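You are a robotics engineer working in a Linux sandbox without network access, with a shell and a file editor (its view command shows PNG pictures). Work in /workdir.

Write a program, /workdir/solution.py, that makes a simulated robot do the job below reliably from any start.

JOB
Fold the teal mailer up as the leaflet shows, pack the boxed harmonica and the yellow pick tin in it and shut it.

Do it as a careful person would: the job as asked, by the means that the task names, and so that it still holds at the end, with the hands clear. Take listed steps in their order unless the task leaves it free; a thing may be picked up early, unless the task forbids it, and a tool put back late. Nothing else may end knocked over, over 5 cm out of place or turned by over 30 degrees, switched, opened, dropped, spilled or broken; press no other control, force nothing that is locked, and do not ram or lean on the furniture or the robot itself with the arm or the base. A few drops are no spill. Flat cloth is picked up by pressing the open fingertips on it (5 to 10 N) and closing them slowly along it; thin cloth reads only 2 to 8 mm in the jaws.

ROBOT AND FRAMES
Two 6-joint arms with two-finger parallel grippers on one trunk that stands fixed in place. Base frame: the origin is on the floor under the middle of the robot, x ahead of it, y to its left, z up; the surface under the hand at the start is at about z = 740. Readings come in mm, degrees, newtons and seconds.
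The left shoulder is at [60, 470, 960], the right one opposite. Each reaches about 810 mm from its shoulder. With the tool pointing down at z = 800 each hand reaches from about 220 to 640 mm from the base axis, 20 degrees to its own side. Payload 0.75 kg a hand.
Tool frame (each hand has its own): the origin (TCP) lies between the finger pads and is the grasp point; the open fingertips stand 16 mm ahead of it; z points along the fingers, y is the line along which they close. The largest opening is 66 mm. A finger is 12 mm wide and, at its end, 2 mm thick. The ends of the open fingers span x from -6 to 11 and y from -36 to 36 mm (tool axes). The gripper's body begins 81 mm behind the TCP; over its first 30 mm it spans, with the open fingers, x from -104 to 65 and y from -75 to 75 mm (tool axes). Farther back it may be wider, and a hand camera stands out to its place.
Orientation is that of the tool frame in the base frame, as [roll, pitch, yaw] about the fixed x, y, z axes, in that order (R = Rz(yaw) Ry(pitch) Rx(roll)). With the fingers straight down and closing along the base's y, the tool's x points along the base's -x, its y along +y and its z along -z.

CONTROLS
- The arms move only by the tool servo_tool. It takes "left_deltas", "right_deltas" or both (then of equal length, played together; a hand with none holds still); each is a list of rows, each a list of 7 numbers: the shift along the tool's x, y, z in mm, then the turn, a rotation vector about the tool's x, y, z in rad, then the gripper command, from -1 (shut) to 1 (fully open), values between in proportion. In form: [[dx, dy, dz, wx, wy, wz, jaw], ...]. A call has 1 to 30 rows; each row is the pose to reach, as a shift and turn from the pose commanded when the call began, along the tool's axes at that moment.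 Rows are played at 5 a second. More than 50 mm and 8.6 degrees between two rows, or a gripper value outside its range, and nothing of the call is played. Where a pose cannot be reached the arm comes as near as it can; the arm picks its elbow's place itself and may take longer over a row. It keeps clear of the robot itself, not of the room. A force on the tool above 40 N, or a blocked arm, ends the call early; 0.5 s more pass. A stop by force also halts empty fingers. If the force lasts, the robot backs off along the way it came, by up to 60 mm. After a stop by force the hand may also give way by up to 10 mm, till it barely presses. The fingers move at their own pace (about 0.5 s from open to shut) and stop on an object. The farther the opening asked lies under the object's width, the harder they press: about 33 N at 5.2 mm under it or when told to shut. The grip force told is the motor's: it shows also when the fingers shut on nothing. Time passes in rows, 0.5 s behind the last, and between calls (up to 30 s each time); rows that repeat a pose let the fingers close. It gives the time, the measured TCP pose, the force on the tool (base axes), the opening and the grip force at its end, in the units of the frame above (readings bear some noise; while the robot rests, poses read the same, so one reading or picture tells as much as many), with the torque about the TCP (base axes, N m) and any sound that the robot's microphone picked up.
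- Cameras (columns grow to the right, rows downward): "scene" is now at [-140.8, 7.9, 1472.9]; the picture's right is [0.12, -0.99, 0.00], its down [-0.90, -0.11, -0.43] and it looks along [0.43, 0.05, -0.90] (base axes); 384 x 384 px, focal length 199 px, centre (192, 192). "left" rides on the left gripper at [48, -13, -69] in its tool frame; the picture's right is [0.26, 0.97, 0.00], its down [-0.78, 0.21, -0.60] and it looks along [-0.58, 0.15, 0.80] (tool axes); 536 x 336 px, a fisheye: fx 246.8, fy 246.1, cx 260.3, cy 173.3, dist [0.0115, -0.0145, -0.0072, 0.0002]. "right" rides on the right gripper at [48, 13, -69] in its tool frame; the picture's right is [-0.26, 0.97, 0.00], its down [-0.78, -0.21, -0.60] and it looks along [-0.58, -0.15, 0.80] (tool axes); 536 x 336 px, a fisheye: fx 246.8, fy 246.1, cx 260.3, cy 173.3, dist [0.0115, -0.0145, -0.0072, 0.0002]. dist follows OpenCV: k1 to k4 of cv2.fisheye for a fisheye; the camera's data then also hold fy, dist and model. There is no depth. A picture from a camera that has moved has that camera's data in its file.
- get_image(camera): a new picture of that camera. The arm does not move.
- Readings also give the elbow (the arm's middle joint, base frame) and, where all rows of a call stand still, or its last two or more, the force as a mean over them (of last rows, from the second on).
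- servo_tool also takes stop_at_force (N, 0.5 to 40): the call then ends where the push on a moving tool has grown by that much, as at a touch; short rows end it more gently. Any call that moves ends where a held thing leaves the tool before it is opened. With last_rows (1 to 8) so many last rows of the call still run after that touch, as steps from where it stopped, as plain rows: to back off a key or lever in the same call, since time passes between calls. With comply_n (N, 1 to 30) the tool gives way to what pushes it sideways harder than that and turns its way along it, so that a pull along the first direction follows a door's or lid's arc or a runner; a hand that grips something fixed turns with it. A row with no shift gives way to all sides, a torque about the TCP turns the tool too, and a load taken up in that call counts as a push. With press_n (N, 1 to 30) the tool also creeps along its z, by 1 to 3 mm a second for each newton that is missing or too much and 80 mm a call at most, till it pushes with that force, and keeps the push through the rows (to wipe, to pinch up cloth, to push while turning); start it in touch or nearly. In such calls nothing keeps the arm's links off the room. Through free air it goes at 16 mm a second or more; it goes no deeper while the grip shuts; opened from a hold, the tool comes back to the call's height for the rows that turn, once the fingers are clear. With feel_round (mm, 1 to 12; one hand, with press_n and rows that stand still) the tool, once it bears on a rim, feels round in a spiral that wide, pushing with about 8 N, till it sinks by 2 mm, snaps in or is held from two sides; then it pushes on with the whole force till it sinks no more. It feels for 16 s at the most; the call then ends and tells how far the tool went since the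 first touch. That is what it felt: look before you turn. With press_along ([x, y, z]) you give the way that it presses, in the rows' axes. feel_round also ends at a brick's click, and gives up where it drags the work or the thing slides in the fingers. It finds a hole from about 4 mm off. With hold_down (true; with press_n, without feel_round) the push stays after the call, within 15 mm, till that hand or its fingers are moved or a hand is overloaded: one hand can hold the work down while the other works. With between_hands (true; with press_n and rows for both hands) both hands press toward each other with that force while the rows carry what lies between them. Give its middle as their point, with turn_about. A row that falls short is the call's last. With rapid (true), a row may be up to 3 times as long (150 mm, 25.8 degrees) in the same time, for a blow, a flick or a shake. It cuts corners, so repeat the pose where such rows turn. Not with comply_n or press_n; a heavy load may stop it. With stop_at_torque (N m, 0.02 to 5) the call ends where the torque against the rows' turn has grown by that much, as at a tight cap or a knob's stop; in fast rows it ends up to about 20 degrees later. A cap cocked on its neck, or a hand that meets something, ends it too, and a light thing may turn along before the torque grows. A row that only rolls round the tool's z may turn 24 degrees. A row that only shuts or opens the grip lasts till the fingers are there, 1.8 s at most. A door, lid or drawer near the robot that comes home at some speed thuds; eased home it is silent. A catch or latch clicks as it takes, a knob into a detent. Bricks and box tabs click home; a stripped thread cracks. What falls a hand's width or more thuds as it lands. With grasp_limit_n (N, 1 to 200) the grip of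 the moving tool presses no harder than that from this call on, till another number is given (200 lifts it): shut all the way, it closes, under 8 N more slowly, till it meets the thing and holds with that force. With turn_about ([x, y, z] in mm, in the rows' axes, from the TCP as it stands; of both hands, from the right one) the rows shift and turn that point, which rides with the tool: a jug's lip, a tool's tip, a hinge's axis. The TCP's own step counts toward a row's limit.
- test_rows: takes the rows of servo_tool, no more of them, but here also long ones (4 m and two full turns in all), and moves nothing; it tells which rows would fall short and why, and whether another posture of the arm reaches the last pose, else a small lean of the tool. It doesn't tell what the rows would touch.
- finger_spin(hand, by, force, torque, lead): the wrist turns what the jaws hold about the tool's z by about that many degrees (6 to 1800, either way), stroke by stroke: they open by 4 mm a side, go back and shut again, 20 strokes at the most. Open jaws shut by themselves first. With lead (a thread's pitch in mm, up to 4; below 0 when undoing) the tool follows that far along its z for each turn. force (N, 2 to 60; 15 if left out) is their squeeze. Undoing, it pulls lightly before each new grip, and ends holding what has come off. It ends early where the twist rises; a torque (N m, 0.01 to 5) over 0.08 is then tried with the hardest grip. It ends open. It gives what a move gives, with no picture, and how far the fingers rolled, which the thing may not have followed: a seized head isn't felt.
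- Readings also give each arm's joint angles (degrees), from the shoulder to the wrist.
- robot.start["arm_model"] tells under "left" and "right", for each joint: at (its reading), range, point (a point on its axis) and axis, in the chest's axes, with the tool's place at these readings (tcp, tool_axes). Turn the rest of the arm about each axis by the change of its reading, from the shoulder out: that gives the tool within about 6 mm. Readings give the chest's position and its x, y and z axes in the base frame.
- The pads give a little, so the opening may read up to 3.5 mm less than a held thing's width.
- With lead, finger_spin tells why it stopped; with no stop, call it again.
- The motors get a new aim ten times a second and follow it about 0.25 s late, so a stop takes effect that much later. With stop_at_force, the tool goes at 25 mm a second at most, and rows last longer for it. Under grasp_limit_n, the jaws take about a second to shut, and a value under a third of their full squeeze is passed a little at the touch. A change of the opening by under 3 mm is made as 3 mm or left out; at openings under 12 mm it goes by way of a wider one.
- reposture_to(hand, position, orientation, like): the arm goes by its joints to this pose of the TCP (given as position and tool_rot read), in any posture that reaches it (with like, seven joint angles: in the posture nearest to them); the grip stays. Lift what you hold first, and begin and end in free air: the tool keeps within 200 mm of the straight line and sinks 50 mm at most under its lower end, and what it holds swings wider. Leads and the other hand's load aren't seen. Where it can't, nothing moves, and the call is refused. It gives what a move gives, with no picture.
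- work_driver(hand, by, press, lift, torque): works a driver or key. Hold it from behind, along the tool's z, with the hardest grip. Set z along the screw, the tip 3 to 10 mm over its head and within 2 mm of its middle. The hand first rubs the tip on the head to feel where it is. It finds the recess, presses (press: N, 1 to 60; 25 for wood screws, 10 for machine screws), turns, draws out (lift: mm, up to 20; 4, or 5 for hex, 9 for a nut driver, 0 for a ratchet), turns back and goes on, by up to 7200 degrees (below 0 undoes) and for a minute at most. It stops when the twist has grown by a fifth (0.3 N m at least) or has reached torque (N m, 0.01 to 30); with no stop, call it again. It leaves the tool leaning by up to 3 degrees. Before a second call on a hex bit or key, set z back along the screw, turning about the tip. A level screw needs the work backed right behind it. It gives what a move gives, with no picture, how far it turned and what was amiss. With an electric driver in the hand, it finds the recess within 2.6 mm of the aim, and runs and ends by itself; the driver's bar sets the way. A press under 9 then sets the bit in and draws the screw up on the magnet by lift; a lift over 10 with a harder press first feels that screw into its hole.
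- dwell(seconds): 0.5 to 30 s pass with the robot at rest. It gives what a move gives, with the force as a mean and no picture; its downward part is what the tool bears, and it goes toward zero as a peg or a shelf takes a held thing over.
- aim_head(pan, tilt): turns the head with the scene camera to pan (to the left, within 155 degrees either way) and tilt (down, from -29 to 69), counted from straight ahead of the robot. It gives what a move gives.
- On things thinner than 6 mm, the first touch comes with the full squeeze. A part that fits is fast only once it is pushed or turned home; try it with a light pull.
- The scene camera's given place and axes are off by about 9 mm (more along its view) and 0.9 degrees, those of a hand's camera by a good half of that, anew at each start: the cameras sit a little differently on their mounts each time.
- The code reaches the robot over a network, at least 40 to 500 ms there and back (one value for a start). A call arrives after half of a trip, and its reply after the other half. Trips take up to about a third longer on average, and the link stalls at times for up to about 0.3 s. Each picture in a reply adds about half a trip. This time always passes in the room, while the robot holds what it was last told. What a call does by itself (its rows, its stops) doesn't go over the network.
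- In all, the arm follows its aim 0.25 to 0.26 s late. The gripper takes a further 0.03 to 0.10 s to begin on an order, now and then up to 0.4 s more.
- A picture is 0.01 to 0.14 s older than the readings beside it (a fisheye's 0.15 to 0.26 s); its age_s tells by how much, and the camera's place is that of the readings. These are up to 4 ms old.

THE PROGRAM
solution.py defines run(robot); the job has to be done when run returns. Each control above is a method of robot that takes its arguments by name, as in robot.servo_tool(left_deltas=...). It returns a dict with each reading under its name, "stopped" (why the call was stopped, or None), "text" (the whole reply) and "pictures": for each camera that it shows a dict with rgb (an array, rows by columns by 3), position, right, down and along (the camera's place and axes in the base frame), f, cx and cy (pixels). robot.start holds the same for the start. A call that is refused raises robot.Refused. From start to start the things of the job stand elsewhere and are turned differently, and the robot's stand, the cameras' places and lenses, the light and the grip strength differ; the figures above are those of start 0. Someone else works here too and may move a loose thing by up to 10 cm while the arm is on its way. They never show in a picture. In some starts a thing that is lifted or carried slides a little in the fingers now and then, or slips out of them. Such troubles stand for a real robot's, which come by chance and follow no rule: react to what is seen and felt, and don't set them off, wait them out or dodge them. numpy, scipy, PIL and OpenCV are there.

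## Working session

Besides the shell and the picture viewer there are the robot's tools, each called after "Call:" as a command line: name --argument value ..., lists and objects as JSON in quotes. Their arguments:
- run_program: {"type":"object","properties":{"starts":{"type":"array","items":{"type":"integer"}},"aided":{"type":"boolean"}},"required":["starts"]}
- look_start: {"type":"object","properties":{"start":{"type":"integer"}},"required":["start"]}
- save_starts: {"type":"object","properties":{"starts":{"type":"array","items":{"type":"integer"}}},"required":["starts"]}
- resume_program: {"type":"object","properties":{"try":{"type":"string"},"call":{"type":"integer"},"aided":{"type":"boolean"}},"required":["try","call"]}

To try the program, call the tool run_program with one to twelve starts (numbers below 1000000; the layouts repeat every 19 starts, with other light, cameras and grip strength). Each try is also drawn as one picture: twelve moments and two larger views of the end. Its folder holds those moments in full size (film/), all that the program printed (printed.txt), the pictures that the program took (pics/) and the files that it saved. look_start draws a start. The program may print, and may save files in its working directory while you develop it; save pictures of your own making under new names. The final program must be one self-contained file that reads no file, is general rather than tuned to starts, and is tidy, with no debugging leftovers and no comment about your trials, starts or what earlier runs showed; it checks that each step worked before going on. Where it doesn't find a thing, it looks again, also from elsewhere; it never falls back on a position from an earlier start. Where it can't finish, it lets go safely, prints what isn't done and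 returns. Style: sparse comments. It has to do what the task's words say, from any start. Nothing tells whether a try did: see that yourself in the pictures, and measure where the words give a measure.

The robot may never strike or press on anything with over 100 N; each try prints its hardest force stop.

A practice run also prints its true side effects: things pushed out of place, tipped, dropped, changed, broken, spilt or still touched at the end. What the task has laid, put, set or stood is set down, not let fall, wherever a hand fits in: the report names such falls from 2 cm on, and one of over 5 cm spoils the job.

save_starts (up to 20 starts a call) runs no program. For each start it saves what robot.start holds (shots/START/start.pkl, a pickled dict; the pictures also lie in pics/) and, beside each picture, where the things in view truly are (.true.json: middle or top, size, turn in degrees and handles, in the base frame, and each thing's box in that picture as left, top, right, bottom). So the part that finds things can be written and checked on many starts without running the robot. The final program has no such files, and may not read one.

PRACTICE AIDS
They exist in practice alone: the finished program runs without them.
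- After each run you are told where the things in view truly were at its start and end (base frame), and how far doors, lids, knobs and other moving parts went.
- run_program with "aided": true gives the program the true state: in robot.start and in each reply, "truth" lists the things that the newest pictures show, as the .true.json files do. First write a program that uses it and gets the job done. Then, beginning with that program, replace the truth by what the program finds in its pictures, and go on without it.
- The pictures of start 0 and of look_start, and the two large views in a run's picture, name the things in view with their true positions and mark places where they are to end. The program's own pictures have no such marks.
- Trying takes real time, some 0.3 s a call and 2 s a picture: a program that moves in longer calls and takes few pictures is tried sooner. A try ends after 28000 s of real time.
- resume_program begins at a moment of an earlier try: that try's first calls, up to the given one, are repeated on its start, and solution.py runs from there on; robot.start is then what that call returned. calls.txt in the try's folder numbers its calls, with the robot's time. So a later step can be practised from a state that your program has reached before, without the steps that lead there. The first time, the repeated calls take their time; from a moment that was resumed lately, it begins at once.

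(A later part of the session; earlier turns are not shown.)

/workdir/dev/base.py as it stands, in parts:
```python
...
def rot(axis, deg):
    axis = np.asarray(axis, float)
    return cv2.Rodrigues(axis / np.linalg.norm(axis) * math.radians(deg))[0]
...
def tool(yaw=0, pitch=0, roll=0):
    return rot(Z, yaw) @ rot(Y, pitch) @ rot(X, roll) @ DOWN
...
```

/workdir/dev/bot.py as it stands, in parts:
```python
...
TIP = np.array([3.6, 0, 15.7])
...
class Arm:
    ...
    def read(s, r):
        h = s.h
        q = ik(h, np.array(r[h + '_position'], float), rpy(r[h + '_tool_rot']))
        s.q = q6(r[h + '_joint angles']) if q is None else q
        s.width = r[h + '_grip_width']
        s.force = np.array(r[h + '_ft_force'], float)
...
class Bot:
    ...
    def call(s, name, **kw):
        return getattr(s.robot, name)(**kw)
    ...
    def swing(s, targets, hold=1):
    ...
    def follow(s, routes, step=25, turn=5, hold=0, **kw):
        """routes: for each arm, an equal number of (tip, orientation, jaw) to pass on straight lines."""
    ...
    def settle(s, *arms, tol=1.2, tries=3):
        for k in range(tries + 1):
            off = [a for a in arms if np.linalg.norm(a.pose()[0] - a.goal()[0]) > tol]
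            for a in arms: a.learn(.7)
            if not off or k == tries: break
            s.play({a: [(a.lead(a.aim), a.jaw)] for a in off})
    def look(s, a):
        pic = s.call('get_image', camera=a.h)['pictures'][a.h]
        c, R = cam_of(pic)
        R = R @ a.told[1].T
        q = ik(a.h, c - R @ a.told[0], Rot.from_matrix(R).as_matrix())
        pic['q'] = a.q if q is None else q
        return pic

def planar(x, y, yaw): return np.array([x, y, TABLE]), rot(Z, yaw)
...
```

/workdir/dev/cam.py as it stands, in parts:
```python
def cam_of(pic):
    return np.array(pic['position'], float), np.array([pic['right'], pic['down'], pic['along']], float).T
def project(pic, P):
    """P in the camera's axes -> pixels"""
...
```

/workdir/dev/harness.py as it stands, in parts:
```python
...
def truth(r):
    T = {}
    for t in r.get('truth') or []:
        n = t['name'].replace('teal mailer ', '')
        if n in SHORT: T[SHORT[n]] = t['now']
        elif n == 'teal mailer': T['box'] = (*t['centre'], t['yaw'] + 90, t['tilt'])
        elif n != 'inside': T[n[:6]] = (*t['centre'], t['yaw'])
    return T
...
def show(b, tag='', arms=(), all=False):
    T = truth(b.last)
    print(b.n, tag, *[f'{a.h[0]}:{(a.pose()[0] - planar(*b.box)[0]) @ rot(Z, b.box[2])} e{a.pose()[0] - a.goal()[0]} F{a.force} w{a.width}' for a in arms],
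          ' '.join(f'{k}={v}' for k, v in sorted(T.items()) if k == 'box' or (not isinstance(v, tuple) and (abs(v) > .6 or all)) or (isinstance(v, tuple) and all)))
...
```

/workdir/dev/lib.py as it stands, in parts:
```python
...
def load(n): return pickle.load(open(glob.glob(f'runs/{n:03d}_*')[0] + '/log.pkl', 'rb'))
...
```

```bash
cd /workdir && cat dev/bot.py dev/harness.py dev/mk.py dev/lib.py dev/mont.py; cat dev/e7.py
```

```text
TABLE = 740.0
TIP = np.array([3.6, 0, 15.7])
SLACK = np.array([.31, .62, .48, .15, .14, .2])
SAG = np.array([0, .15, 0, 0, .1, 0])
class Trouble(Exception): pass

class Arm:
    def __init__(s, h, r):
        s.h, s.side = h, SIDE[h]
        s.cmd = [np.array(r[h + '_position'], float), rpy(r[h + '_tool_rot'])]
        s.jaw = 1.0
        s.off, s.shift = np.zeros(6), np.zeros(3)
        c, R = cam_of(r['pictures'][h])
        s.told = ((c - s.cmd[0]) @ s.cmd[1], s.cmd[1].T @ R)
        s.mount = mount(h)
        s.way = np.ones(6)
        s.trim = np.zeros(6)
        s.aim = s.wish = ik(h, *s.cmd)
        s.read(r)
    def read(s, r):
        h = s.h
        q = ik(h, np.array(r[h + '_position'], float), rpy(r[h + '_tool_rot']))
        s.q = q6(r[h + '_joint angles']) if q is None else q
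        s.width = r[h + '_grip_width']
        s.force = np.array(r[h + '_ft_force'], float)
    def pose(s, q=None):
        p, R = fk(s.h, (s.q if q is None else q) + s.off)
        return p + s.shift + R @ TIP, R
    def goal(s): return s.pose(s.aim)
    def joints(s, p, R):
        q = ik(s.h, p - R @ TIP - s.shift, R)
        if q is None: return None
        q = q - s.off
        return q if q[1] < 68 and q[2] > 22 and 4 < q[4] < 123 and abs(q[5]) < 171 and abs(q[3]) < 171 else None
    def lead(s, q):
        """The command that brings the joints to q against their friction."""
        s.aim = q
        p, R = fk(s.h, q)
        R2 = rodr(s.trim[3:]) @ R
        w = ik(s.h, p + s.trim[:3] + (R - R2) @ TIP, R2)
        w = q if w is None else w
        d = w - s.wish
        s.way = np.where(abs(d) > .03, np.sign(d), s.way)
        s.wish = np.where(abs(d) > .03, w, s.wish)
        return w + s.way * SLACK - SAG
    def learn(s, gain):
        (p, R), (g, G) = s.pose(), s.goal()
        s.trim = s.trim + gain * np.r_[np.clip(g - p, -8, 8), .5 * Rot.from_matrix(G @ R.T).as_rotvec()]
    def camera(s, q=None):
        p, R = s.pose(q)
        return p + R @ (s.mount[0] - TIP), R @ s.mount[1]

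class Bot:
    def __init__(s, robot):
        s.robot = robot
        s.r = robot.start
        s.arms = {h: Arm(h, s.r) for h in SIDE}
        s.L, s.R = s.arms['left'], s.arms['right']
    def call(s, name, **kw):
        return getattr(s.robot, name)(**kw)
    def play(s, paths, **kw):
        """paths: for each arm, rows of (joint angles, jaw)"""
        n = len(next(iter(paths.values())))
        for i in range(0, n, 30):
            args = {}
            for a, path in paths.items():
                p0, R0 = a.cmd
                rows = []
                for q, jaw in path[i:i + 30]:
                    p, R = fk(a.h, q)
                    rows.append([*map(float, R0.T @ (p - p0)), *map(float, Rot.from_matrix(R0.T @ R).as_rotvec()), float(jaw)])
                args[a.h + '_deltas'] = rows
                a.cmd, a.jaw = [p, R], jaw
            s.r = s.call('servo_tool', **args, **kw)
            for a in s.arms.values(): a.read(s.r)
            if s.r['stopped']:
                print('STOPPED', s.r['stopped'])
                return False
        return True
    def swing(s, targets, hold=1):
        T = {a: a.joints(p, R) for a, (p, R) in targets.items()}
        if any(q is None for q in T.values()): raise Trouble('a pose is out of reach')
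        n = 1
        while True:
            paths = {a: [(a.aim + (q - a.aim) * k / n, a.jaw) for k in range(n + 1)] for a, q in T.items()}
            poses = [[fk(a.h, q) for q, _ in path] for a, path in paths.items()]
            if all(np.linalg.norm(u[0] - v[0]) < 38 and ang(u[1], v[1]) < 7.5 for P in poses for u, v in zip(P, P[1:])): break
            n += 1
        s.play({a: [(a.lead(q), j) for q, j in path[1:] + path[-1:] * hold] for a, path in paths.items()})
        if hold:
            for a in T: a.learn(.5)
    def follow(s, routes, step=25, turn=5, hold=0, **kw):
        """routes: for each arm, an equal number of (tip, orientation, jaw) to pass on straight lines."""
        at = {a: a.goal() for a in routes}
        paths = {a: [] for a in routes}
        for legs in zip(*routes.values()):
            n = max(max(math.ceil(np.linalg.norm(w[0] - at[a][0]) / step - 1e-6), math.ceil(ang(at[a][1], w[1]) / turn - 1e-6), 1) for a, w in zip(routes, legs))
            for a, (p, R, jaw) in zip(routes, legs):
                p0, R0 = at[a]; v = Rot.from_matrix(R0.T @ R).as_rotvec()
                for k in range(1, n + 1):
                    q = a.joints(p0 + (p - p0) * k / n, R0 @ rodr(v * k / n))
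                    if q is None: raise Trouble(f'the {a.h} hand cannot reach {p.round()}')
                    paths[a].append((q, jaw))
                at[a] = p, R
        return s.play({a: [(a.lead(q), j) for q, j in path + path[-1:] * hold] for a, path in paths.items()}, **kw)
    def settle(s, *arms, tol=1.2, tries=3):
        for k in range(tries + 1):
            off = [a for a in arms if np.linalg.norm(a.pose()[0] - a.goal()[0]) > tol]
            for a in arms: a.learn(.7)
            if not off or k == tries: break
            s.play({a: [(a.lead(a.aim), a.jaw)] for a in off})
    def look(s, a):
        pic = s.call('get_image', camera=a.h)['pictures'][a.h]
        c, R = cam_of(pic)
        R = R @ a.told[1].T
        q = ik(a.h, c - R @ a.told[0], Rot.from_matrix(R).as_matrix())
        pic['q'] = a.q if q is None else q
        return pic

def planar(x, y, yaw): return np.array([x, y, TABLE]), rot(Z, yaw)
def match_blank(pic, c, R, yaws, cell=4):
    xs, ys = np.arange(-100, 860, cell), np.arange(-480, 480, cell)
    G = np.stack([*np.meshgrid(xs, ys, indexing='ij'), np.full((len(xs), len(ys)), TABLE + 2)], -1)
    P = (G - c) @ R
    uv = project(pic, P)
    H, W = pic['rgb'].shape[:2]
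    t = sample(tealness(pic['rgb']), uv) * ((uv >= 0) & (uv <= [W - 1, H - 1])).all(-1) * (P[..., 2] > .3 * np.linalg.norm(P, axis=-1))
    seen = (1.0 * (t > .06) - (t < -.06)).astype(np.float32)
    half = np.concatenate(OUTLINE); poly = np.concatenate([half, half[::-1] * [1, -1]])
    n, best = 310 // cell, (-1, 0, 0, 0)
    for yaw in yaws:
        m = np.zeros((2 * n + 1, 2 * n + 1), np.uint8)
        cv2.fillPoly(m, [np.round((poly @ rot(Z, yaw)[:2, :2].T / cell + n)[:, ::-1] * 16).astype(np.int32)], 1, shift=4)
        k = (2.0 * m - cv2.dilate(m, np.ones((17, 17)))).astype(np.float32)
        sc = cv2.filter2D(seen, -1, k, borderType=cv2.BORDER_CONSTANT) / abs(k).sum()
        i, j = np.unravel_index(sc.argmax(), sc.shape)
        best = max(best, (sc[i, j], xs[i], ys[j], yaw))
    return best[0], np.array(best[1:], float)

def pointing(d, spin):
    d = np.array(d, float); d /= np.linalg.norm(d)
    ax = np.cross(-Z, d)
    return (rot(ax, math.degrees(math.acos(-d[2]))) if np.linalg.norm(ax) > 1e-6 else np.eye(3)) @ tool(spin)

VIEWS = [((-40, 170, 190), (0, 0), -50), ((10, 110, 110), (.1, -.25), -130), ((20, 30, 120), (.3, -.7), -170), ((0, 40, 130), (.2, -.6), 0),
         ((-60, 60, 110), (-.35, -.35), 10), ((60, 170, 100), (-.2, .15), -70), ((-30, -10, 110), (0, -.4), -90)]
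def calibrate(b):
    pic = b.robot.start['pictures']['scene']
    score, box = match_blank(pic, *cam_of(pic), range(-180, 180, 3))
    print('scene', score, box)
    shots = []
    for a in (b.L, b.R):
        o = b.R if a is b.L else b.L
        b.swing({o: (np.array([350, o.side * 320, 980.]), tool(-o.side * 50))}, hold=0)
        pics = []
        for p, d, spin in VIEWS:
            p = np.array([np.clip(box[0] + 30, 340, 370) + p[0], .5 * box[1] + a.side * p[1], TABLE + p[2]])
            R = pointing([d[0], a.side * d[1], -1], a.side * spin)
            while a.joints(p, R) is None: p[1] += 5 * a.side
            b.swing({a: (p, R)}, hold=2)
            pics.append(b.look(a))
        a.mount, ok = fit_mount(a.h, pics)
        print(a.h, 'mount', ok, (a.mount[0] - mount(a.h)[0]).round(1))
        shots += [(a, p) for p in pics]
    data = []
    for a, pic in shots:
        c, R = a.camera(pic['q'])
        pb, Rb = planar(*match_blank(pic, c, R, box[2] + np.arange(-12, 13, 3))[1])
        c, R, n, e = fit_flat(pic, (c - pb) @ Rb, Rb.T @ R, sched=(30, 20, 12, 8, 5, 4, 3))
        print(a.h, n, e and round(e[3], 2))
        if n > 80: data.append((a, pic, *e[:3]))
    def res(v):
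        pb, Rb = planar(*v[:3])
        for a, x in zip((b.L, b.R), v[3:].reshape(2, 9)): a.off, a.shift = x[:6], x[6:]
        out = [v[3:] * .5]
        for a, pic, Q, t, n in data:
            c, R = a.camera(pic['q'])
            out.append(((project(pic, (Q @ Rb.T + pb - c) @ R) - t) * n).sum(1))
        return np.concatenate(out)
    v = least_squares(res, np.r_[box, np.zeros(18)]).x
    v = least_squares(res, v, loss='soft_l1').x
    print('cal', np.median(abs(res(v))), v.round(2))
    b.box = v[:3]

import base64, copy
np.set_printoptions(suppress=True, linewidth=220, precision=2)
LOG = []
SHORT = {'front wall': 'F', 'back wall': 'B', 'lid': 'lid', 'tuck flap': 'tuck'}
for _s in ('left', 'right'):
    for _n, _k in (('front ear', 'fe'), ('back ear', 'be'), ('outer wall', 'o'), ('wall top', 't'), ('inner wall', 'i'), ('lid wing', 'w')): SHORT[f'{_s} {_n}'] = _s[0].upper() + _k
def truth(r):
    T = {}
    for t in r.get('truth') or []:
        n = t['name'].replace('teal mailer ', '')
        if n in SHORT: T[SHORT[n]] = t['now']
        elif n == 'teal mailer': T['box'] = (*t['centre'], t['yaw'] + 90, t['tilt'])
        elif n != 'inside': T[n[:6]] = (*t['centre'], t['yaw'])
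    return T
def _call(s, name, **kw):
    r = getattr(s.robot, name)(**kw)
    s.n = getattr(s, 'n', 0) + 1
    s.last = r
    LOG.append(dict(n=s.n, name=name, kw=kw, r=r, arms=copy.deepcopy(s.arms), box=copy.deepcopy(getattr(s, 'box', None))))
    extra = [l for l in r['text'].split('\n') if not l.startswith(('time_s', 'left_', 'right_', 'chest', 'head', 'left joints', 'right joints', 'taken'))]
    if extra: print('TEXT', s.n, extra)
    return r
Bot.call = _call
STATES = {}
def mark(b, name):
    STATES[name] = pickle.dumps({k: v for k, v in b.__dict__.items() if k not in ('robot', 'r', 'last')})
    print('MARK', name, b.n)
def show(b, tag='', arms=(), all=False):
    T = truth(b.last)
    print(b.n, tag, *[f'{a.h[0]}:{(a.pose()[0] - planar(*b.box)[0]) @ rot(Z, b.box[2])} e{a.pose()[0] - a.goal()[0]} F{a.force} w{a.width}' for a in arms],
          ' '.join(f'{k}={v}' for k, v in sorted(T.items()) if k == 'box' or (not isinstance(v, tuple) and (abs(v) > .6 or all)) or (isinstance(v, tuple) and all)))
def resume(robot):
    b = Bot.__new__(Bot)
    import io
    class U(pickle.Unpickler):
        def find_class(s, m, n): return globals()[n] if n in ('Arm', 'Box', 'Bot') else super().find_class(m, n)
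    b.__dict__.update(U(io.BytesIO(base64.b64decode(STATE))).load())
    b.robot, b.r, b.last = robot, robot.start, robot.start
    return b
import sys, types
_m = types.ModuleType('devmod'); sys.modules['devmod'] = _m
for _n in ('Arm', 'Box'):
    if _n in globals(): globals()[_n].__module__ = 'devmod'; setattr(_m, _n, globals()[_n])
def run(robot):
    b = resume(robot) if STATE else Bot(robot)
    try: main(b)
    except Exception:
        import traceback; print(traceback.format_exc()[-900:])
    finally:
        pickle.dump(LOG, open('log.pkl', 'wb')); pickle.dump(STATES, open('states.pkl', 'wb'))
import sys, pickle, base64, glob
# mk.py experiment.py [run-number mark]
parts = open('dev/parts').read().split()
src = ''.join(open(f'dev/{f}.py').read() for f in parts + ['harness'])
st = ''
if len(sys.argv) > 2:
    d = glob.glob(f'runs/{int(sys.argv[2]):03d}_*')[0]
    st = base64.b64encode(pickle.load(open(d + '/states.pkl', 'rb'))[sys.argv[3]]).decode()
    print(d, [l for l in open(d + '/printed.txt') if l.startswith('MARK ' + sys.argv[3] + ' ')])
open('solution.py', 'w').write(src + f'\nSTATE = {st!r}\n' + open(sys.argv[1]).read())
compile(open('solution.py').read(), 'solution.py', 'exec')
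import sys, types, glob
for f in open('dev/parts').read().split(): exec(open(f'dev/{f}.py').read())
exec(open('dev/harness.py').read())
def load(n): return pickle.load(open(glob.glob(f'runs/{n:03d}_*')[0] + '/log.pkl', 'rb'))
def jac(h, q):
    p, R = fk(h, q); J = np.zeros((6, 6))
    for j in range(6):
        d = np.zeros(6); d[j] = .01
        p2, R2 = fk(h, q + d); J[:3, j] = (p2 - p) / 1000 / math.radians(.01); J[3:, j] = Rot.from_matrix(R2 @ R.T).as_rotvec() / math.radians(.01)
    return J
import sys, cv2, numpy as np
# usage: mont.py out cols scale files...   (hand pictures are turned upright with flag r)
out, cols, sc = sys.argv[1], int(sys.argv[2]), float(sys.argv[3])
fl = sys.argv[4:]
r = fl[0] == 'r'
if r: fl = fl[1:]
ims = []
for f in fl:
    im = cv2.imread(f)
    if r and 'scene' not in f: im = im[::-1, ::-1].copy()
    im = cv2.resize(im, None, fx=sc, fy=sc, interpolation=cv2.INTER_CUBIC if sc > 1 else cv2.INTER_AREA)
    cv2.putText(im, f.split('/')[-1][:-4], (4, 14), 0, 0.5, (0, 255, 255), 1)
    ims.append(im)
H = max(i.shape[0] for i in ims); W = max(i.shape[1] for i in ims)
ims = [np.pad(i, ((0, H - i.shape[0]), (0, W - i.shape[1]), (0, 0))) for i in ims]
while len(ims) % cols: ims.append(ims[0] * 0)
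cv2.imwrite(out, np.vstack([np.hstack(ims[k:k + cols]) for k in range(0, len(ims), cols)]))
def W(b, p, R=None):
    pb, Rb = planar(*b.box)
    return (pb + Rb @ np.array(p, float), Rb @ R)
def retruth(b):
    t = truth(b.last).get('box')
    if t: b.box = np.array([t[0] + 1.2, t[1] + 4.4, t[3]])
def main(b):
    L, R = b.L, b.R
    for a in (L, R): a.way = np.ones(6); a.trim = np.zeros(6); a.wish = a.aim
    Rr = rot(X, 35) @ tool(90)
    b.swing({R: W(b, [100, -20, 50], Rr)}, hold=2); show(b, 'R', [R])
    b.follow({R: [(*W(b, [100, -20, 10], Rr), 1)]}, hold=1); show(b, 'R', [R])
    b.settle(R); show(b, 'R', [R])
    b.follow({R: [(*W(b, [100, -20, 0], Rr), 1)]}, step=4, hold=1); show(b, 'R', [R])
    Rl = rot(X, -50) @ tool(0)
    f = Rl @ [0, 34, 0]
    for name, x, hy, ln in (('be', 80, 84.8, 49.2), ('w', 178, 77, 52)):
        P = lambda y, z, j=1: (*W(b, np.array([x, y, z]) - f, Rl), j)
        A = lambda r, t, d=0: P(hy + r * math.cos(math.radians(t)) + d * math.sin(math.radians(t)), 1.5 + r * math.sin(math.radians(t)) - d * math.cos(math.radians(t)))
        b.swing({L: P(hy + ln + 12, 40)[:2]}, hold=2); show(b, 'L', [L])
        b.follow({L: [P(hy + ln + 8, 6)]}, hold=1); b.settle(L); show(b, 'L', [L])
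        b.follow({L: [P(hy + ln + 5, 1.5)]}, step=3); show(b, 'down', [L])
        b.follow({L: [P(hy + ln - 2, 1.5)]}, step=2); show(b, 'in', [L])
        for t in (10, 20, 30):
            b.follow({L: [A(ln - 2, t - 5), A(ln - 2, t)]}, step=3); show(b, f'lift {t}', [L])
        b.look(L)
        b.follow({L: [A(ln + 8, 30)]}, step=3); show(b, f'off', [L])
        b.call('dwell', seconds=3); show(b, 'wait')
        b.follow({L: [P(hy + ln + 10, 3)]}, step=10)
        if truth(b.last).get('L' + name, 0) < 5: continue
        b.follow({L: [P(hy + ln - 14, 2.5)]}, step=5); show(b, 'under', [L])
        r = ln - 14
        for top in (60, 90, 120, 150):
            b.follow({L: [A(r, t, 2) for t in range(10, top + 1, 10)]}, step=7); show(b, f'fold {top}', [L])
            b.follow({L: [A(r, t, 2) for t in range(top, 9, -10)]}, step=7); show(b, f'back')
            b.call('dwell', seconds=4); show(b, 'wait')
        b.call('dwell', seconds=30); show(b, 'wait')
        b.look(L)
        b.follow({L: [P(hy + ln + 20, 30)]})
```

```bash
cd /workdir && ls v start0/pics runs/007_start4 runs/007_start4/* | head -100; cat runs/007_start4/printed.txt | cut -c1-260 | tail -40
```

```text
runs/007_start4/calls.txt
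runs/007_start4/film.png
runs/007_start4/log.pkl
runs/007_start4/printed.txt
runs/007_start4/solution.py
runs/007_start4/states.pkl

runs/007_start4:
calls.txt
film
film.png
log.pkl
pics
printed.txt
solution.py
states.pkl

runs/007_start4/film:
00_0s.png
01_5s.png
02_19s.png
03_25s.png
04_38s.png
05_47s.png
06_62s.png
07_68s.png
08_80s.png
09_85s.png
10_96s.png
11_100s.png

runs/007_start4/pics:
047_right.json
047_right.png
055_right.json
055_right.png
067_left.json
067_left.png
074_left.json
074_left.png
075_right.json
075_right.png
082_left.json
082_left.png
083_right.json
083_right.png

start0/pics:
000_left.json
000_left.png
000_right.json
000_right.png
000_scene.json
000_scene.png

v:
D.pkl
all.png
l.png
m.png
poses.pkl
s0.png
32 R r:[-0.12 -7.98 31.01] e[-0.44  1.98  1.01] F[-6.5 -7.8  3.9] w66.1 box=(334.0, 8.0, 741.0, 9.0, 0)
33 R r:[ 0.9  -9.51 30.03] e[0.81 0.63 0.03] F[-0.7  2.6  3.8] w66.1 box=(334.0, 8.0, 741.0, 9.0, 0)
34 R r:[ -0.04 -12.45  27.14] e[ 0.35 -2.42 -2.86] F[ 5.3  7.1 -5.2] w66.1 box=(334.0, 8.0, 741.0, 9.0, 0)
35 R r:[ 0.24 -8.49 32.01] e[-0.    1.53  2.01] F[ 0.1 -0.6 -4.7] w66.1 box=(334.0, 8.0, 741.0, 9.0, 0)
37 z10 r:[ 0.62 -6.35 15.75] e[0.04 3.7  5.75] F[-3.  -3.7  3. ] w66.1 box=(334.0, 8.0, 741.0, 9.0, 0)
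38 z6 r:[ 1.01 -5.79 11.32] e[0.33 4.32 5.32] F[-1.5 -1.8  4. ] w66.1 box=(334.0, 8.0, 741.0, 9.0, 0)
39 z3 r:[ 0.44 -6.22  7.67] e[-0.16  3.81  4.67] F[-3.9 -4.4  4.4] w66.1 box=(334.0, 8.0, 741.0, 9.0, 0)
40 z0 r:[ 1.   -5.64  5.99] e[0.31 4.46 5.99] F[-0.6 -1.7  3.9] w66.1 box=(334.0, 8.0, 742.0, 9.0, 0)
41 z-3 r:[ 1.01 -5.34  5.6 ] e[0.27 4.77 8.6 ] F[ -5.3 -10.    8. ] w65.8 box=(334.0, 9.0, 741.0, 9.0, 0)
42 z-6 r:[ 1.37 -4.99  5.5 ] e[ 0.56  5.16 11.5 ] F[ -6.5 -11.6  12.8] w66.1 box=(334.0, 9.0, 741.0, 9.0, 0)
[  0.    21.85 -26.05]
44 L l:[  0.42 203.72  57.52] e[ 0.48 -0.35  1.47] F[ 1.9 -2.1  4.7] w66.1 box=(335.0, 10.0, 741.0, 9.0, 0)
45 L l:[  0.75 204.03  56.95] e[0.76 0.   0.91] F[ 1.9 -1.8  4.9] w66.1 box=(335.0, 10.0, 741.0, 9.0, 0)
46 L l:[ -2.21 203.21  55.28] e[-2.04 -1.27 -0.77] F[-6.1  1.4  4.4] w66.1 box=(335.0, 10.0, 741.0, 9.0, 0)
47 L l:[  1.11 203.86  57.88] e[ 1.14 -0.11  1.83] F[-2.5 -0.3 -7.3] w66.1 box=(335.0, 10.0, 741.0, 9.0, 0)
48 z8 l:[  1.66 205.12  34.46] e[1.49 1.22 0.41] F[-5.   0.9  6. ] w66.1 box=(335.0, 10.0, 741.0, 9.0, 0)
49 z4 l:[  2.29 204.8   29.64] e[ 2.15  1.01 -0.4 ] F[-3.9  1.3  6. ] w66.1 box=(335.0, 10.0, 741.0, 9.0, 0)
50 z2 l:[  2.79 204.67  28.1 ] e[2.68 0.96 0.06] F[-5.   2.7  8.8] w65.8 box=(335.0, 10.0, 741.0, 9.0, 0)
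51 z0 l:[  3.17 204.48  27.98] e[3.08 0.83 1.93] F[-5.6  4.4 12.1] w65.5 box=(335.0, 10.0, 741.0, 9.0, 0)
52 z-2 l:[  3.26 204.56  27.82] e[3.15 0.92 3.78] F[-7.7  8.1 18.8] w65.0 box=(335.0, 10.0, 741.0, 9.0, 0)
MARK a 53
54 y220 l:[  4.68 197.98  28.92] e[4.64 0.57 3.87] F[-3.4  2.8 -0.3] w66.1 box=(335.0, 10.0, 741.0, 9.0, 0)
55 y217 l:[  4.99 196.98  27.64] e[4.64 2.59 2.59] F[-8.   8.2 16.3] w65.2 box=(335.0, 10.0, 741.0, 9.0, 0)
56 y214 l:[  5.29 196.79  27.56] e[4.49 5.42 2.52] F[-10.5  13.4  19.2] w65.0 box=(335.0, 10.0, 741.0, 9.0, 0)
57 y211 l:[  5.52 196.76  27.44] e[4.26 8.39 2.4 ] F[-12.8  19.2  24.7] w64.7 box=(335.0, 10.0, 741.0, 9.0, 0)
58 y208 l:[  5.58 196.62  27.26] e[ 3.87 11.23  2.21] F[-14.8  23.2  26.5] w64.7 box=(335.0, 10.0, 741.0, 9.0, 0)
61 y208 z3 l:[  5.24 194.41  27.73] e[ 3.88  8.99 -1.32] F[ 4.1  7.2 -4.4] w66.1 box=(335.0, 10.0, 741.0, 9.0, 0)
62 y207 z7 l:[  2.52 194.39  28.21] e[ 1.04  9.53 -4.83] F[ 2.2  4.5 -7.5] w66.1 box=(335.0, 10.0, 741.0, 9.0, 0)
63 y206 z12 l:[  3.39 193.26  33.55] e[ 1.92  9.53 -4.5 ] F[ 3.6  6.  -9. ] w66.1 Li=1.8 Lt=1.7 box=(335.0, 10.0, 741.0, 8.0, 0)
64 y204 z18 l:[  5.17 191.14  39.4 ] e[ 3.69  9.7  -4.65] F[-3.6 10.5 -6.2] w66.1 Li=4.8 Lt=4.5 box=(336.0, 8.0, 741.0, 8.0, 0)
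65 y200 z25 l:[  6.58 187.01  48.3 ] e[ 5.11  9.79 -2.75] F[-3.2 10.  -6.5] w66.1 Li=8.9 Lt=8.6 box=(337.0, 7.0, 741.0, 8.0, 0)
67  l:[  6.58 187.01  48.3 ] e[ 5.11  9.79 -2.75] F[-3.2 10.  -6.5] w66.1 r:[ 3.09 -4.52  5.44] e[ 2.19  5.9  11.44] F[-2.8 -4.   9.5] w66.1 Li=9.1 Lt=8.7 box=(337.0, 7.0, 741.0, 8.0, 0)
```

View /workdir/start0/pics/000_scene.png

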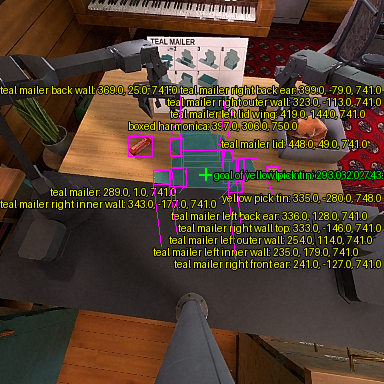

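```bash
cd /workdir && cat > dev/e8.py <<'EOF'
def W(b, p, R=None):
    pb, Rb = planar(*b.box)
    return (pb + Rb @ np.array(p, float), Rb @ R)
def retruth(b):
    t = truth(b.last).get('box')
    if t: b.box = np.array([t[0] + 1.2, t[1] + 4.4, t[3]])
def main(b):
    L, R = b.L, b.R
    for a in (L, R): a.way = np.ones(6); a.trim = np.zeros(6); a.wish = a.aim
    Rr = tool(90)
    b.swing({R: W(b, [60, -40, 50], Rr)}, hold=2); show(b, 'R', [R])
    b.follow({R: [(*W(b, [60, -40, 12], Rr), -1)]}, hold=3); show(b, 'R', [R])
    b.settle(R); show(b, 'R', [R])
    b.follow({R: [(*W(b, [60, -40, -5], Rr), -1)]}, step=4, hold=1); show(b, 'R', [R])
    retruth(b)
    Rl = rot(X, -50) @ tool(0)
    f = Rl @ [0, 34, 0]
    for name, x, hy, ln in (('be', 80, 84.8, 49.2), ('w', 178, 77, 52)):
        P = lambda y, z, j=1: (*W(b, np.array([x, y, z]) - f, Rl), j)
        A = lambda r, t, d=0: P(hy + r * math.cos(math.radians(t)) + d * math.sin(math.radians(t)), 1.5 + r * math.sin(math.radians(t)) - d * math.cos(math.radians(t)))
        b.swing({L: P(hy + ln + 12, 40)[:2]}, hold=2); show(b, 'L', [L])
        b.follow({L: [P(hy + ln + 8, 6)]}, hold=1); b.settle(L); show(b, 'L', [L])
        b.follow({L: [P(hy + ln + 5, -1)]}, step=3); show(b, 'down', [L])
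        b.follow({L: [P(hy + ln - 6, -1)]}, step=2); show(b, 'in', [L])
        for t in (10, 20, 30, 40):
            b.follow({L: [A(ln - 6, t - 5), A(ln - 6, t)]}, step=3); show(b, f'lift {t}', [L])
        b.look(L)
        b.follow({L: [A(ln + 8, 40)]}, step=3); show(b, f'off', [L])
        b.call('dwell', seconds=3); show(b, 'wait')
        b.follow({L: [P(hy + ln + 10, 3)]}, step=10)
        if truth(b.last).get('L' + name, 0) < 5: continue
        b.follow({L: [P(hy + ln - 14, 2.5)]}, step=5); show(b, 'under', [L])
        r = ln - 14
        for top in (60, 90, 120, 150):
            b.follow({L: [A(r, t, 2) for t in range(10, top + 1, 10)]}, step=7); show(b, f'fold {top}', [L])
            b.follow({L: [A(r, t, 2) for t in range(top, 9, -10)]}, step=7); show(b, f'back')
            b.call('dwell', seconds=4); show(b, 'wait')
        b.call('dwell', seconds=30); show(b, 'wait')
        b.look(L)
        b.follow({L: [P(hy + ln + 20, 30)]})
EOF
python3 dev/mk.py dev/e8.py 6 cal
```

```text
runs/006_start4 ['MARK cal 31\n']
```

Call:
resume_program --try "006_start4" --call 31 --aided true

```text
start 4: the program ran to its end; ended at 195 s after 48 calls; force stops 0; side effects: fan box back is still touched; picture: runs/010_start4/film.png
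truly, at the start (base frame, mm): teal mailer middle [334.0, 8.0, 741.0], turned -81.0 degrees; boxed harmonica middle [427.0, 414.0, 750.0], turned -150.0 degrees; teal mailer inside top [338.0, 9.0, 743.0], turned -81.0 degrees; yellow pick tin middle [335.0, -280.0, 748.0], turned -90.0 degrees; teal mailer right front ear middle [269.0, -111.0, 741.0], turned to -0.0 degrees (shut 90.0, open 0.0); teal mailer left inner wall middle [306.0, 192.0, 741.0], turned to 0.0 degrees (shut 90.0, open 0.0); teal mailer left wall top middle [311.0, 160.0, 741.0], turned to 0.0 degrees (shut 90.0, open 0.0); teal mailer front wall middle [252.0, -4.0, 741.0], turned to 0.0 degrees (shut 90.0, open 0.0); teal mailer right outer wall middle [352.0, -109.0, 741.0], turned to -0.0 degrees (shut 90.0, open 0.0); teal mailer left back ear middle [399.0, 128.0, 741.0], turned to 0.0 degrees (shut 90.0, open 0.0); teal mailer left outer wall middle [316.0, 126.0, 741.0], turned to -0.0 degrees (shut 90.0, open 0.0); teal mailer right wall top middle [358.0, -143.0, 741.0], turned to 0.0 degrees (shut 90.0, open 0.0); teal mailer right inner wall middle [363.0, -176.0, 741.0], turned to 0.0 degrees (shut 90.0, open 0.0); teal mailer left lid wing middle [484.0, 132.0, 741.0], turned to 0.0 degrees (shut 90.0, open 0.0); teal mailer right back ear middle [432.0, -86.0, 741.0], turned to 0.0 degrees (shut 90.0, open 0.0); teal mailer left front ear middle [236.0, 103.0, 741.0], turned to -0.0 degrees (shut 90.0, open 0.0)
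truly, at the end (base frame, mm): teal mailer middle [345.0, 5.0, 742.0], turned -84.0 degrees; boxed harmonica middle [427.0, 414.0, 750.0], turned -150.0 degrees; teal mailer inside top [349.0, 5.0, 743.0], turned -84.0 degrees; yellow pick tin middle [335.0, -280.0, 748.0], turned -90.0 degrees; teal mailer back wall middle [429.0, 14.0, 741.0], turned to 0.0 degrees (shut 90.0, open 0.0); teal mailer left lid wing middle [500.0, 122.0, 742.0], turned to 0.0 degrees (shut 90.0, open 0.0); teal mailer right back ear middle [439.0, -94.0, 742.0], turned to 0.0 degrees (shut 90.0, open 0.0); teal mailer left back ear middle [415.0, 117.0, 755.0], turned to 34.0 degrees (shut 90.0, open 0.0); teal mailer right outer wall middle [358.0, -114.0, 742.0], turned to 0.0 degrees (shut 90.0, open 0.0); teal mailer lid middle [510.0, 23.0, 741.0], turned to 0.0 degrees (shut 90.0, open 0.0); teal mailer right lid wing middle [522.0, -76.0, 742.0], turned to 0.0 degrees (shut 90.0, open 0.0); teal mailer front wall middle [262.0, -5.0, 742.0], turned to -0.0 degrees (shut 90.0, open 0.0); teal mailer left outer wall middle [332.0, 123.0, 742.0], turned to -0.0 degrees (shut 90.0, open 0.0); teal mailer right front ear middle [275.0, -112.0, 742.0], turned to 0.0 degrees (shut 90.0, open 0.0); teal mailer tuck flap middle [589.0, 32.0, 741.0], turned to -0.0 degrees (shut 90.0, open 0.0); teal mailer right inner wall middle [365.0, -180.0, 742.0], turned to -0.0 degrees (shut 90.0, open 0.0)
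truly, parts that move: teal mailer right front ear turns from 90 (shut) to 0 (open) degrees: -0 at the start, -0 to -0 on the way, 0 at the end; teal mailer left inner wall turns from 90 (shut) to 0 (open) degrees: 0 at the start, 0 to 0 on the way, -0 at the end; teal mailer left wall top turns from 90 (shut) to 0 (open) degrees: 0 at the start, 0 to 0 on the way, 0 at the end; teal mailer front wall turns from 90 (shut) to 0 (open) degrees: 0 at the start, 0 to 0 on the way, -0 at the end; teal mailer right outer wall turns from 90 (shut) to 0 (open) degrees: -0 at the start, -0 to -0 on the way, 0 at the end; teal mailer left back ear turns from 90 (shut) to 0 (open) degrees: 0 at the start, 0 to 66.6 on the way, 34 at the end; teal mailer left outer wall turns from 90 (shut) to 0 (open) degrees: -0 at the start, -0 to -0 on the way, -0 at the end; teal mailer right wall top turns from 90 (shut) to 0 (open) degrees: 0 at the start, 0 to 0 on the way, -0 at the end
4 box=(338.0, 10.0, 742.0, 7.0, 0)
44 lift 40 l:[ 88.05 104.64  51.41] e[ 6.61  9.76 -3.91] F[-4.5  8.7 -4.9] w66.1 Lbe=25.8 box=(338.0, 11.0, 742.0, 7.0, 0)
46 off l:[ 80.12 105.78  62.94] e[ 0.27 -0.95 -1.38] F[ 6.8 -4.8 -6.8] w66.1 Lbe=7.4 box=(339.0, 11.0, 742.0, 6.0, 0)
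47 wait Lbe=7.4 box=(339.0, 11.0, 742.0, 6.0, 0)
49 under l:[82.56 98.68 27.99] e[ 2.45  0.93 -0.56] F[-5.6  5.7  3.9] w66.1 Lbe=12.4 box=(339.0, 12.0, 742.0, 6.0, 0)
50 fold 60 l:[81.73 85.3  52.41] e[ 1.24  3.25 -4.62] F[-2.4  3.2 -7.1] w66.1 Lbe=49.0 box=(339.0, 12.0, 742.0, 6.0, 0)
51 back Lbe=22.5 box=(339.0, 12.0, 742.0, 6.0, 0)
52 wait Lbe=22.5 box=(339.0, 12.0, 742.0, 6.0, 0)
53 fold 90 l:[86.48 74.11 56.57] e[ 4.96 10.06 -6.17] F[-10.7  13.5   3.3] w65.5 Lbe=66.6 box=(342.0, 11.0, 742.0, 6.0, 0)
54 back Lbe=33.0 box=(342.0, 10.0, 742.0, 6.0, 0)
55 wait Lbe=33.0 box=(342.0, 10.0, 742.0, 6.0, 0)
56 fold 120 l:[97.77 63.93 51.75] e[14.92 19.42 -7.28] F[-10.6  18.9   6.1] w65.0 Lbe=64.0 box=(351.0, 5.0, 742.0, 4.0, 0)
57 back Lbe=34.0 box=(348.0, 5.0, 742.0, 5.0, 0)
58 wait Lbe=34.0 box=(348.0, 5.0, 742.0, 5.0, 0)
59 fold 150 l:[104.43  54.85  39.66] e[20.78 24.95 -7.21] F[-8.6 20.3  6.6] w65.0 Lbe=56.9 box=(355.0, 0.0, 742.0, 4.0, 0)
60 back Lbe=34.1 box=(345.0, 4.0, 742.0, 6.0, 0)
61 wait Lbe=34.1 box=(345.0, 4.0, 742.0, 6.0, 0)
62 wait Lbe=34.0 box=(345.0, 4.0, 742.0, 6.0, 0)
65 L l:[178.31 118.84  65.12] e[ 0.35 -0.26 -0.92] F[-10.2   3.2   3.5] w66.1 Lbe=34.0 box=(345.0, 4.0, 742.0, 6.0, 0)
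69 L l:[177.56 114.43  32.22] e[-0.33 -0.77  0.18] F[ 0.4 -0.5 -6. ] w66.1 Lbe=34.0 box=(345.0, 4.0, 742.0, 6.0, 0)
70 down l:[180.   112.79  28.14] e[1.88 0.95 3.1 ] F[-10.3   6.3   9. ] w65.8 Lbe=34.0 box=(345.0, 4.0, 742.0, 6.0, 0)
71 in l:[184.25 106.72  28.16] e[5.3  6.48 3.11] F[-9.9  6.4  6.7] w65.8 Lbe=34.0 box=(345.0, 4.0, 742.0, 6.0, 0)
72 lift 10 l:[175.3  101.77  31.39] e[-2.87  0.88 -4.14] F[ 4.3 -0.4 -7.5] w66.1 Lbe=34.0 box=(345.0, 4.0, 742.0, 6.0, 0)
73 lift 20 l:[176.95  99.72  41.68] e[-1.25  1.17 -1.6 ] F[-2.   1.4 -5.2] w66.1 Lbe=34.0 box=(345.0, 5.0, 742.0, 6.0, 0)
74 lift 30 l:[177.57  96.39  48.52] e[-0.65  1.32 -2.02] F[-0.5  1.5 -6.5] w66.1 Lbe=34.0 box=(345.0, 5.0, 742.0, 6.0, 0)
75 lift 40 l:[179.01  92.65  54.59] e[ 0.64  2.4  -2.52] F[-1.   0.7 -6.6] w66.1 Lbe=34.0 box=(345.0, 5.0, 742.0, 6.0, 0)
77 off l:[177.21 101.63  64.95] e[-0.87  0.39 -1.16] F[10.  -4.8 -6.8] w66.1 Lbe=34.0 box=(345.0, 5.0, 742.0, 6.0, 0)
78 wait Lbe=34.0 box=(345.0, 5.0, 742.0, 6.0, 0)
```

View /workdir/runs/010_start4/film.png

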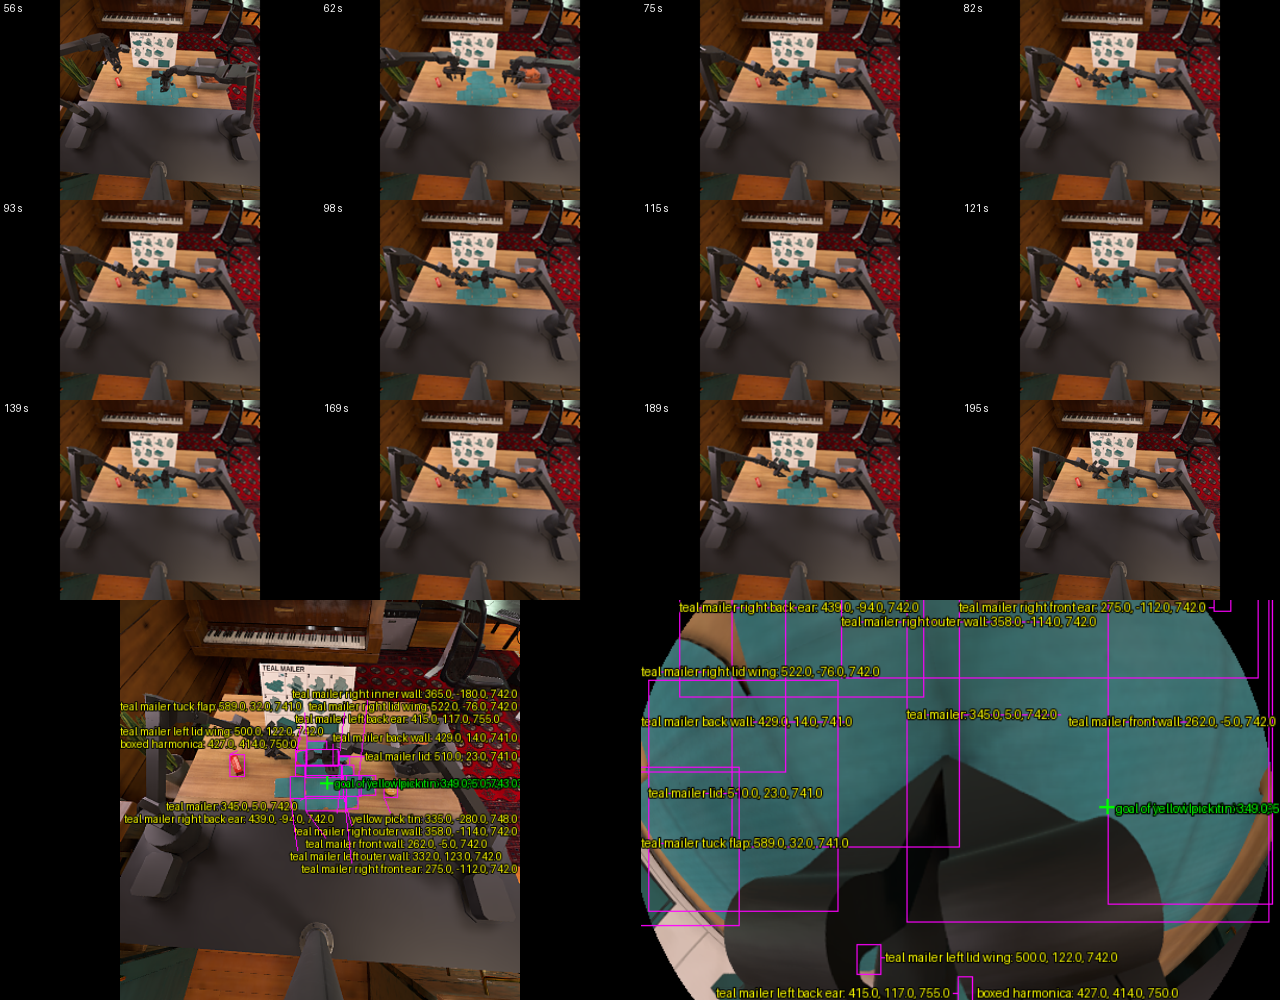

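```bash
cd /workdir && cat > dev/top.py <<'EOF'
exec(open('dev/lib.py').read())
import json
ims=[]
for s in range(19):
    st=pickle.load(open(f'shots/{s}/start.pkl','rb')); pic=st['pictures']['scene']
    c,R=cam_of(pic); cell=4
    xs,ys=np.arange(900,60,-cell),np.arange(600,-600,-cell)
    G=np.stack([*np.meshgrid(xs,ys,indexing='ij'),np.full((len(xs),len(ys)),742.)],-1)
    uv=project(pic,(G-c)@R).astype(np.float32)
    im=cv2.remap(pic['rgb'][...,::-1].copy(),uv[...,0],uv[...,1],cv2.INTER_LINEAR)
    for x in (200,400,600,700): cv2.line(im,(0,(900-x)//cell),(300,(900-x)//cell),(0,255,255) if x!=600 else (255,0,255),1)
    cv2.line(im,(150,0),(150,210),(0,255,255),1)
    cv2.putText(im,str(s),(2,14),0,.5,(255,255,255),1)
    ims.append(im)
ims.append(ims[0]*0)
cv2.imwrite('v/m.png',np.vstack([np.hstack(ims[k:k+4]) for k in range(0,20,4)]))
EOF
python3 dev/top.py
```

```text
(no output)
```

View /workdir/v/m.png

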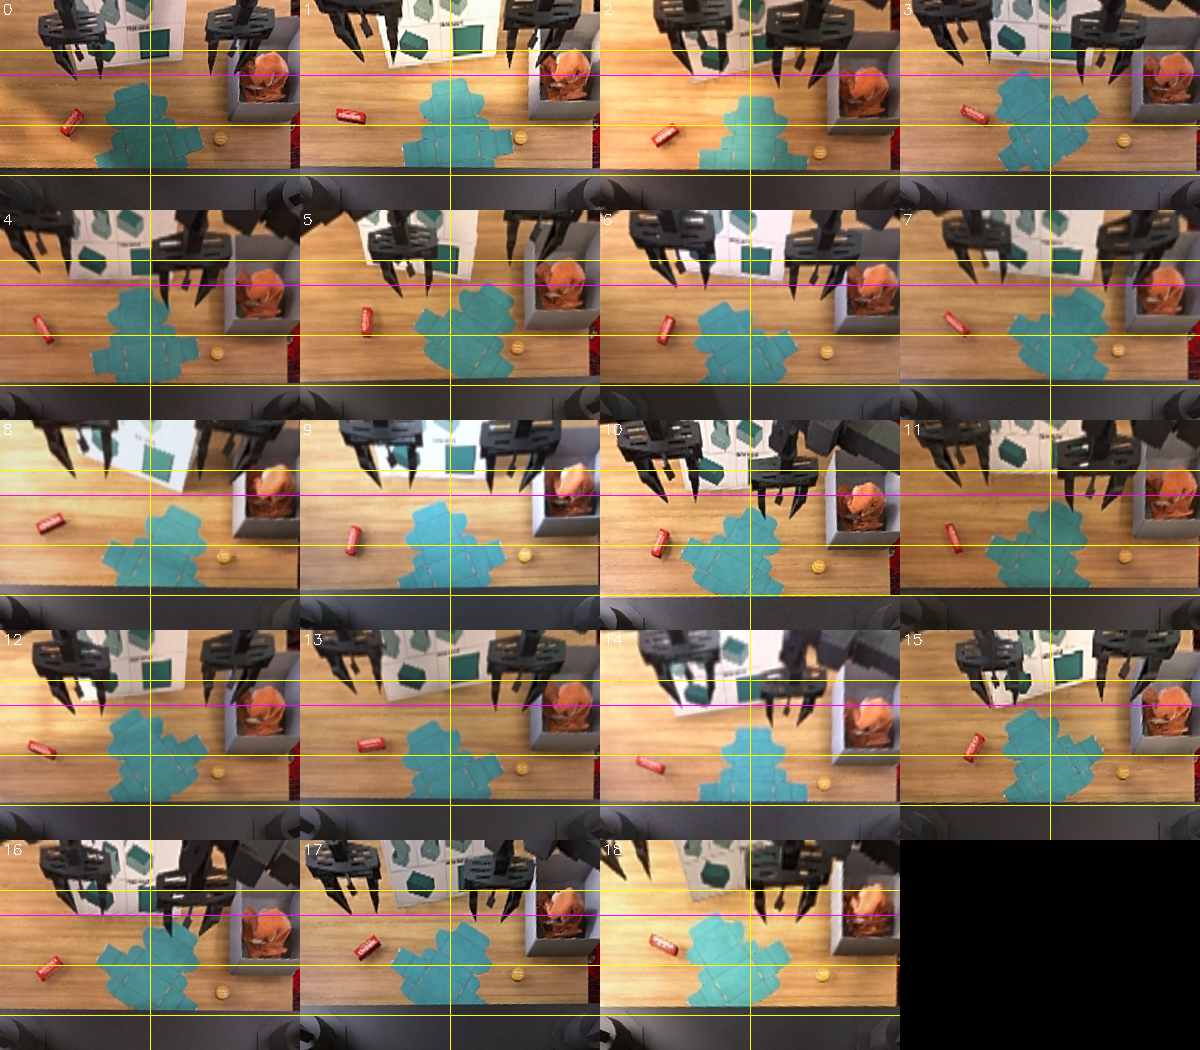

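```bash
cd /workdir && cat > dev/e9.py <<'EOF'
def W(b, p, R=None):
    pb, Rb = planar(*b.box)
    return (pb + Rb @ np.array(p, float), Rb @ R)
def retruth(b):
    t = truth(b.last).get('box')
    if t: b.box = np.array([t[0] + 1.2, t[1] + 4.4, t[3]])
def probe(b, a, pts):
    p0, R0 = a.cmd; rows = []
    for p, R in pts:
        p = np.array(p, float) - R @ TIP
        rows.append([*map(float, R0.T @ (p - p0)), *map(float, Rot.from_matrix(R0.T @ R).as_rotvec()), 1.])
    r = b.robot.test_rows(**{a.h + '_deltas': rows})
    print('PROBE', r['text'][:600])
def main(b):
    L, R = b.L, b.R
    for a in (L, R): a.way = np.ones(6); a.trim = np.zeros(6); a.wish = a.aim
    for Rt in (tool(-90), tool(0), tool(-170)):
        probe(b, L, [([300, 100, 800], Rt)] + [([x, 100, 742], Rt) for x in range(300, 139, -10)])
    Rr = rot(X, 20) @ tool(90)
    f = np.zeros(3)
    b.swing({R: W(b, [20, -50, 50], Rr)}, hold=2)
    b.follow({R: [(*W(b, [20, -50, 12], Rr), 1)]}, hold=1)
    b.settle(R); show(b, 'R', [R])
    b.follow({R: [(*W(b, [20, -50, -5], Rr), 1)]}, step=4, hold=1); show(b, 'R', [R])
    retruth(b)
    x, hy, ln = 85, 84.8, 49.2
    def P(y, z, tilt=30, j=1):
        Rl = rot(X, -tilt) @ tool(0)
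        return (*W(b, np.array([x, y, z]) - Rl @ [0, 3 + 15 * (j + 1), 0], Rl), j)
    A = lambda r, t, d=0, **k: P(hy + r * math.cos(math.radians(t)) + d * math.sin(math.radians(t)), 1.5 + r * math.sin(math.radians(t)) - d * math.cos(math.radians(t)), **k)
    b.swing({L: P(hy + ln + 12, 40)[:2]}, hold=2)
    b.follow({L: [P(hy + ln + 8, 6)]}, hold=1); b.settle(L); show(b, 'L', [L])
    b.follow({L: [P(hy + ln + 5, -1), P(hy + ln - 6, -1)]}, step=2); show(b, 'in', [L])
    b.follow({L: [A(ln - 7, t) for t in range(5, 61, 5)]}, step=3); show(b, 'lift', [L])
    b.follow({L: [A(ln + 8, 60), A(ln + 12, 40, j=-1, tilt=45), A(ln + 12, 10, j=-1, tilt=45)]}, step=5); show(b, f'off', [L])
    b.follow({L: [A(ln - 6, 10, j=-1, tilt=45)]}, step=5); show(b, f'under', [L])
    r, t0 = ln - 10, 20
    for top in (90, 110, 130, 150, 165, 178):
        b.follow({L: [A(r, t, 2, j=-1, tilt=45) for t in list(range(t0, top, 10)) + [top]]}, step=7, hold=1); show(b, f'fold {top}', [L])
        t0 = top // 2 - 10
        b.follow({L: [A(r, t, 2, j=-1, tilt=45) for t in range(top, t0 - 1, -10)]}, step=7, hold=2); show(b, f'back')
    b.call('dwell', seconds=30); show(b, 'wait')
    b.look(L)
    b.follow({L: [P(hy + 20, 75, 10, -1), P(hy - 30, 75, 10, -1), P(hy - 30, 38, 10, -1)]}); show(b, 'over', [L])
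    for top in (70, 50, 30):
        b.follow({L: [A(r, t, -2, j=-1, tilt=0) for t in range(120, top - 1, -10)]}, step=7, hold=1); show(b, f'unfold {top}', [L])
        b.follow({L: [A(r, t, -2, j=-1, tilt=0) for t in range(top, 121, 10)]}, step=7, hold=2); show(b, f'back')
EOF
python3 dev/mk.py dev/e9.py 6 cal
```

```text
runs/006_start4 ['MARK cal 31\n']
```

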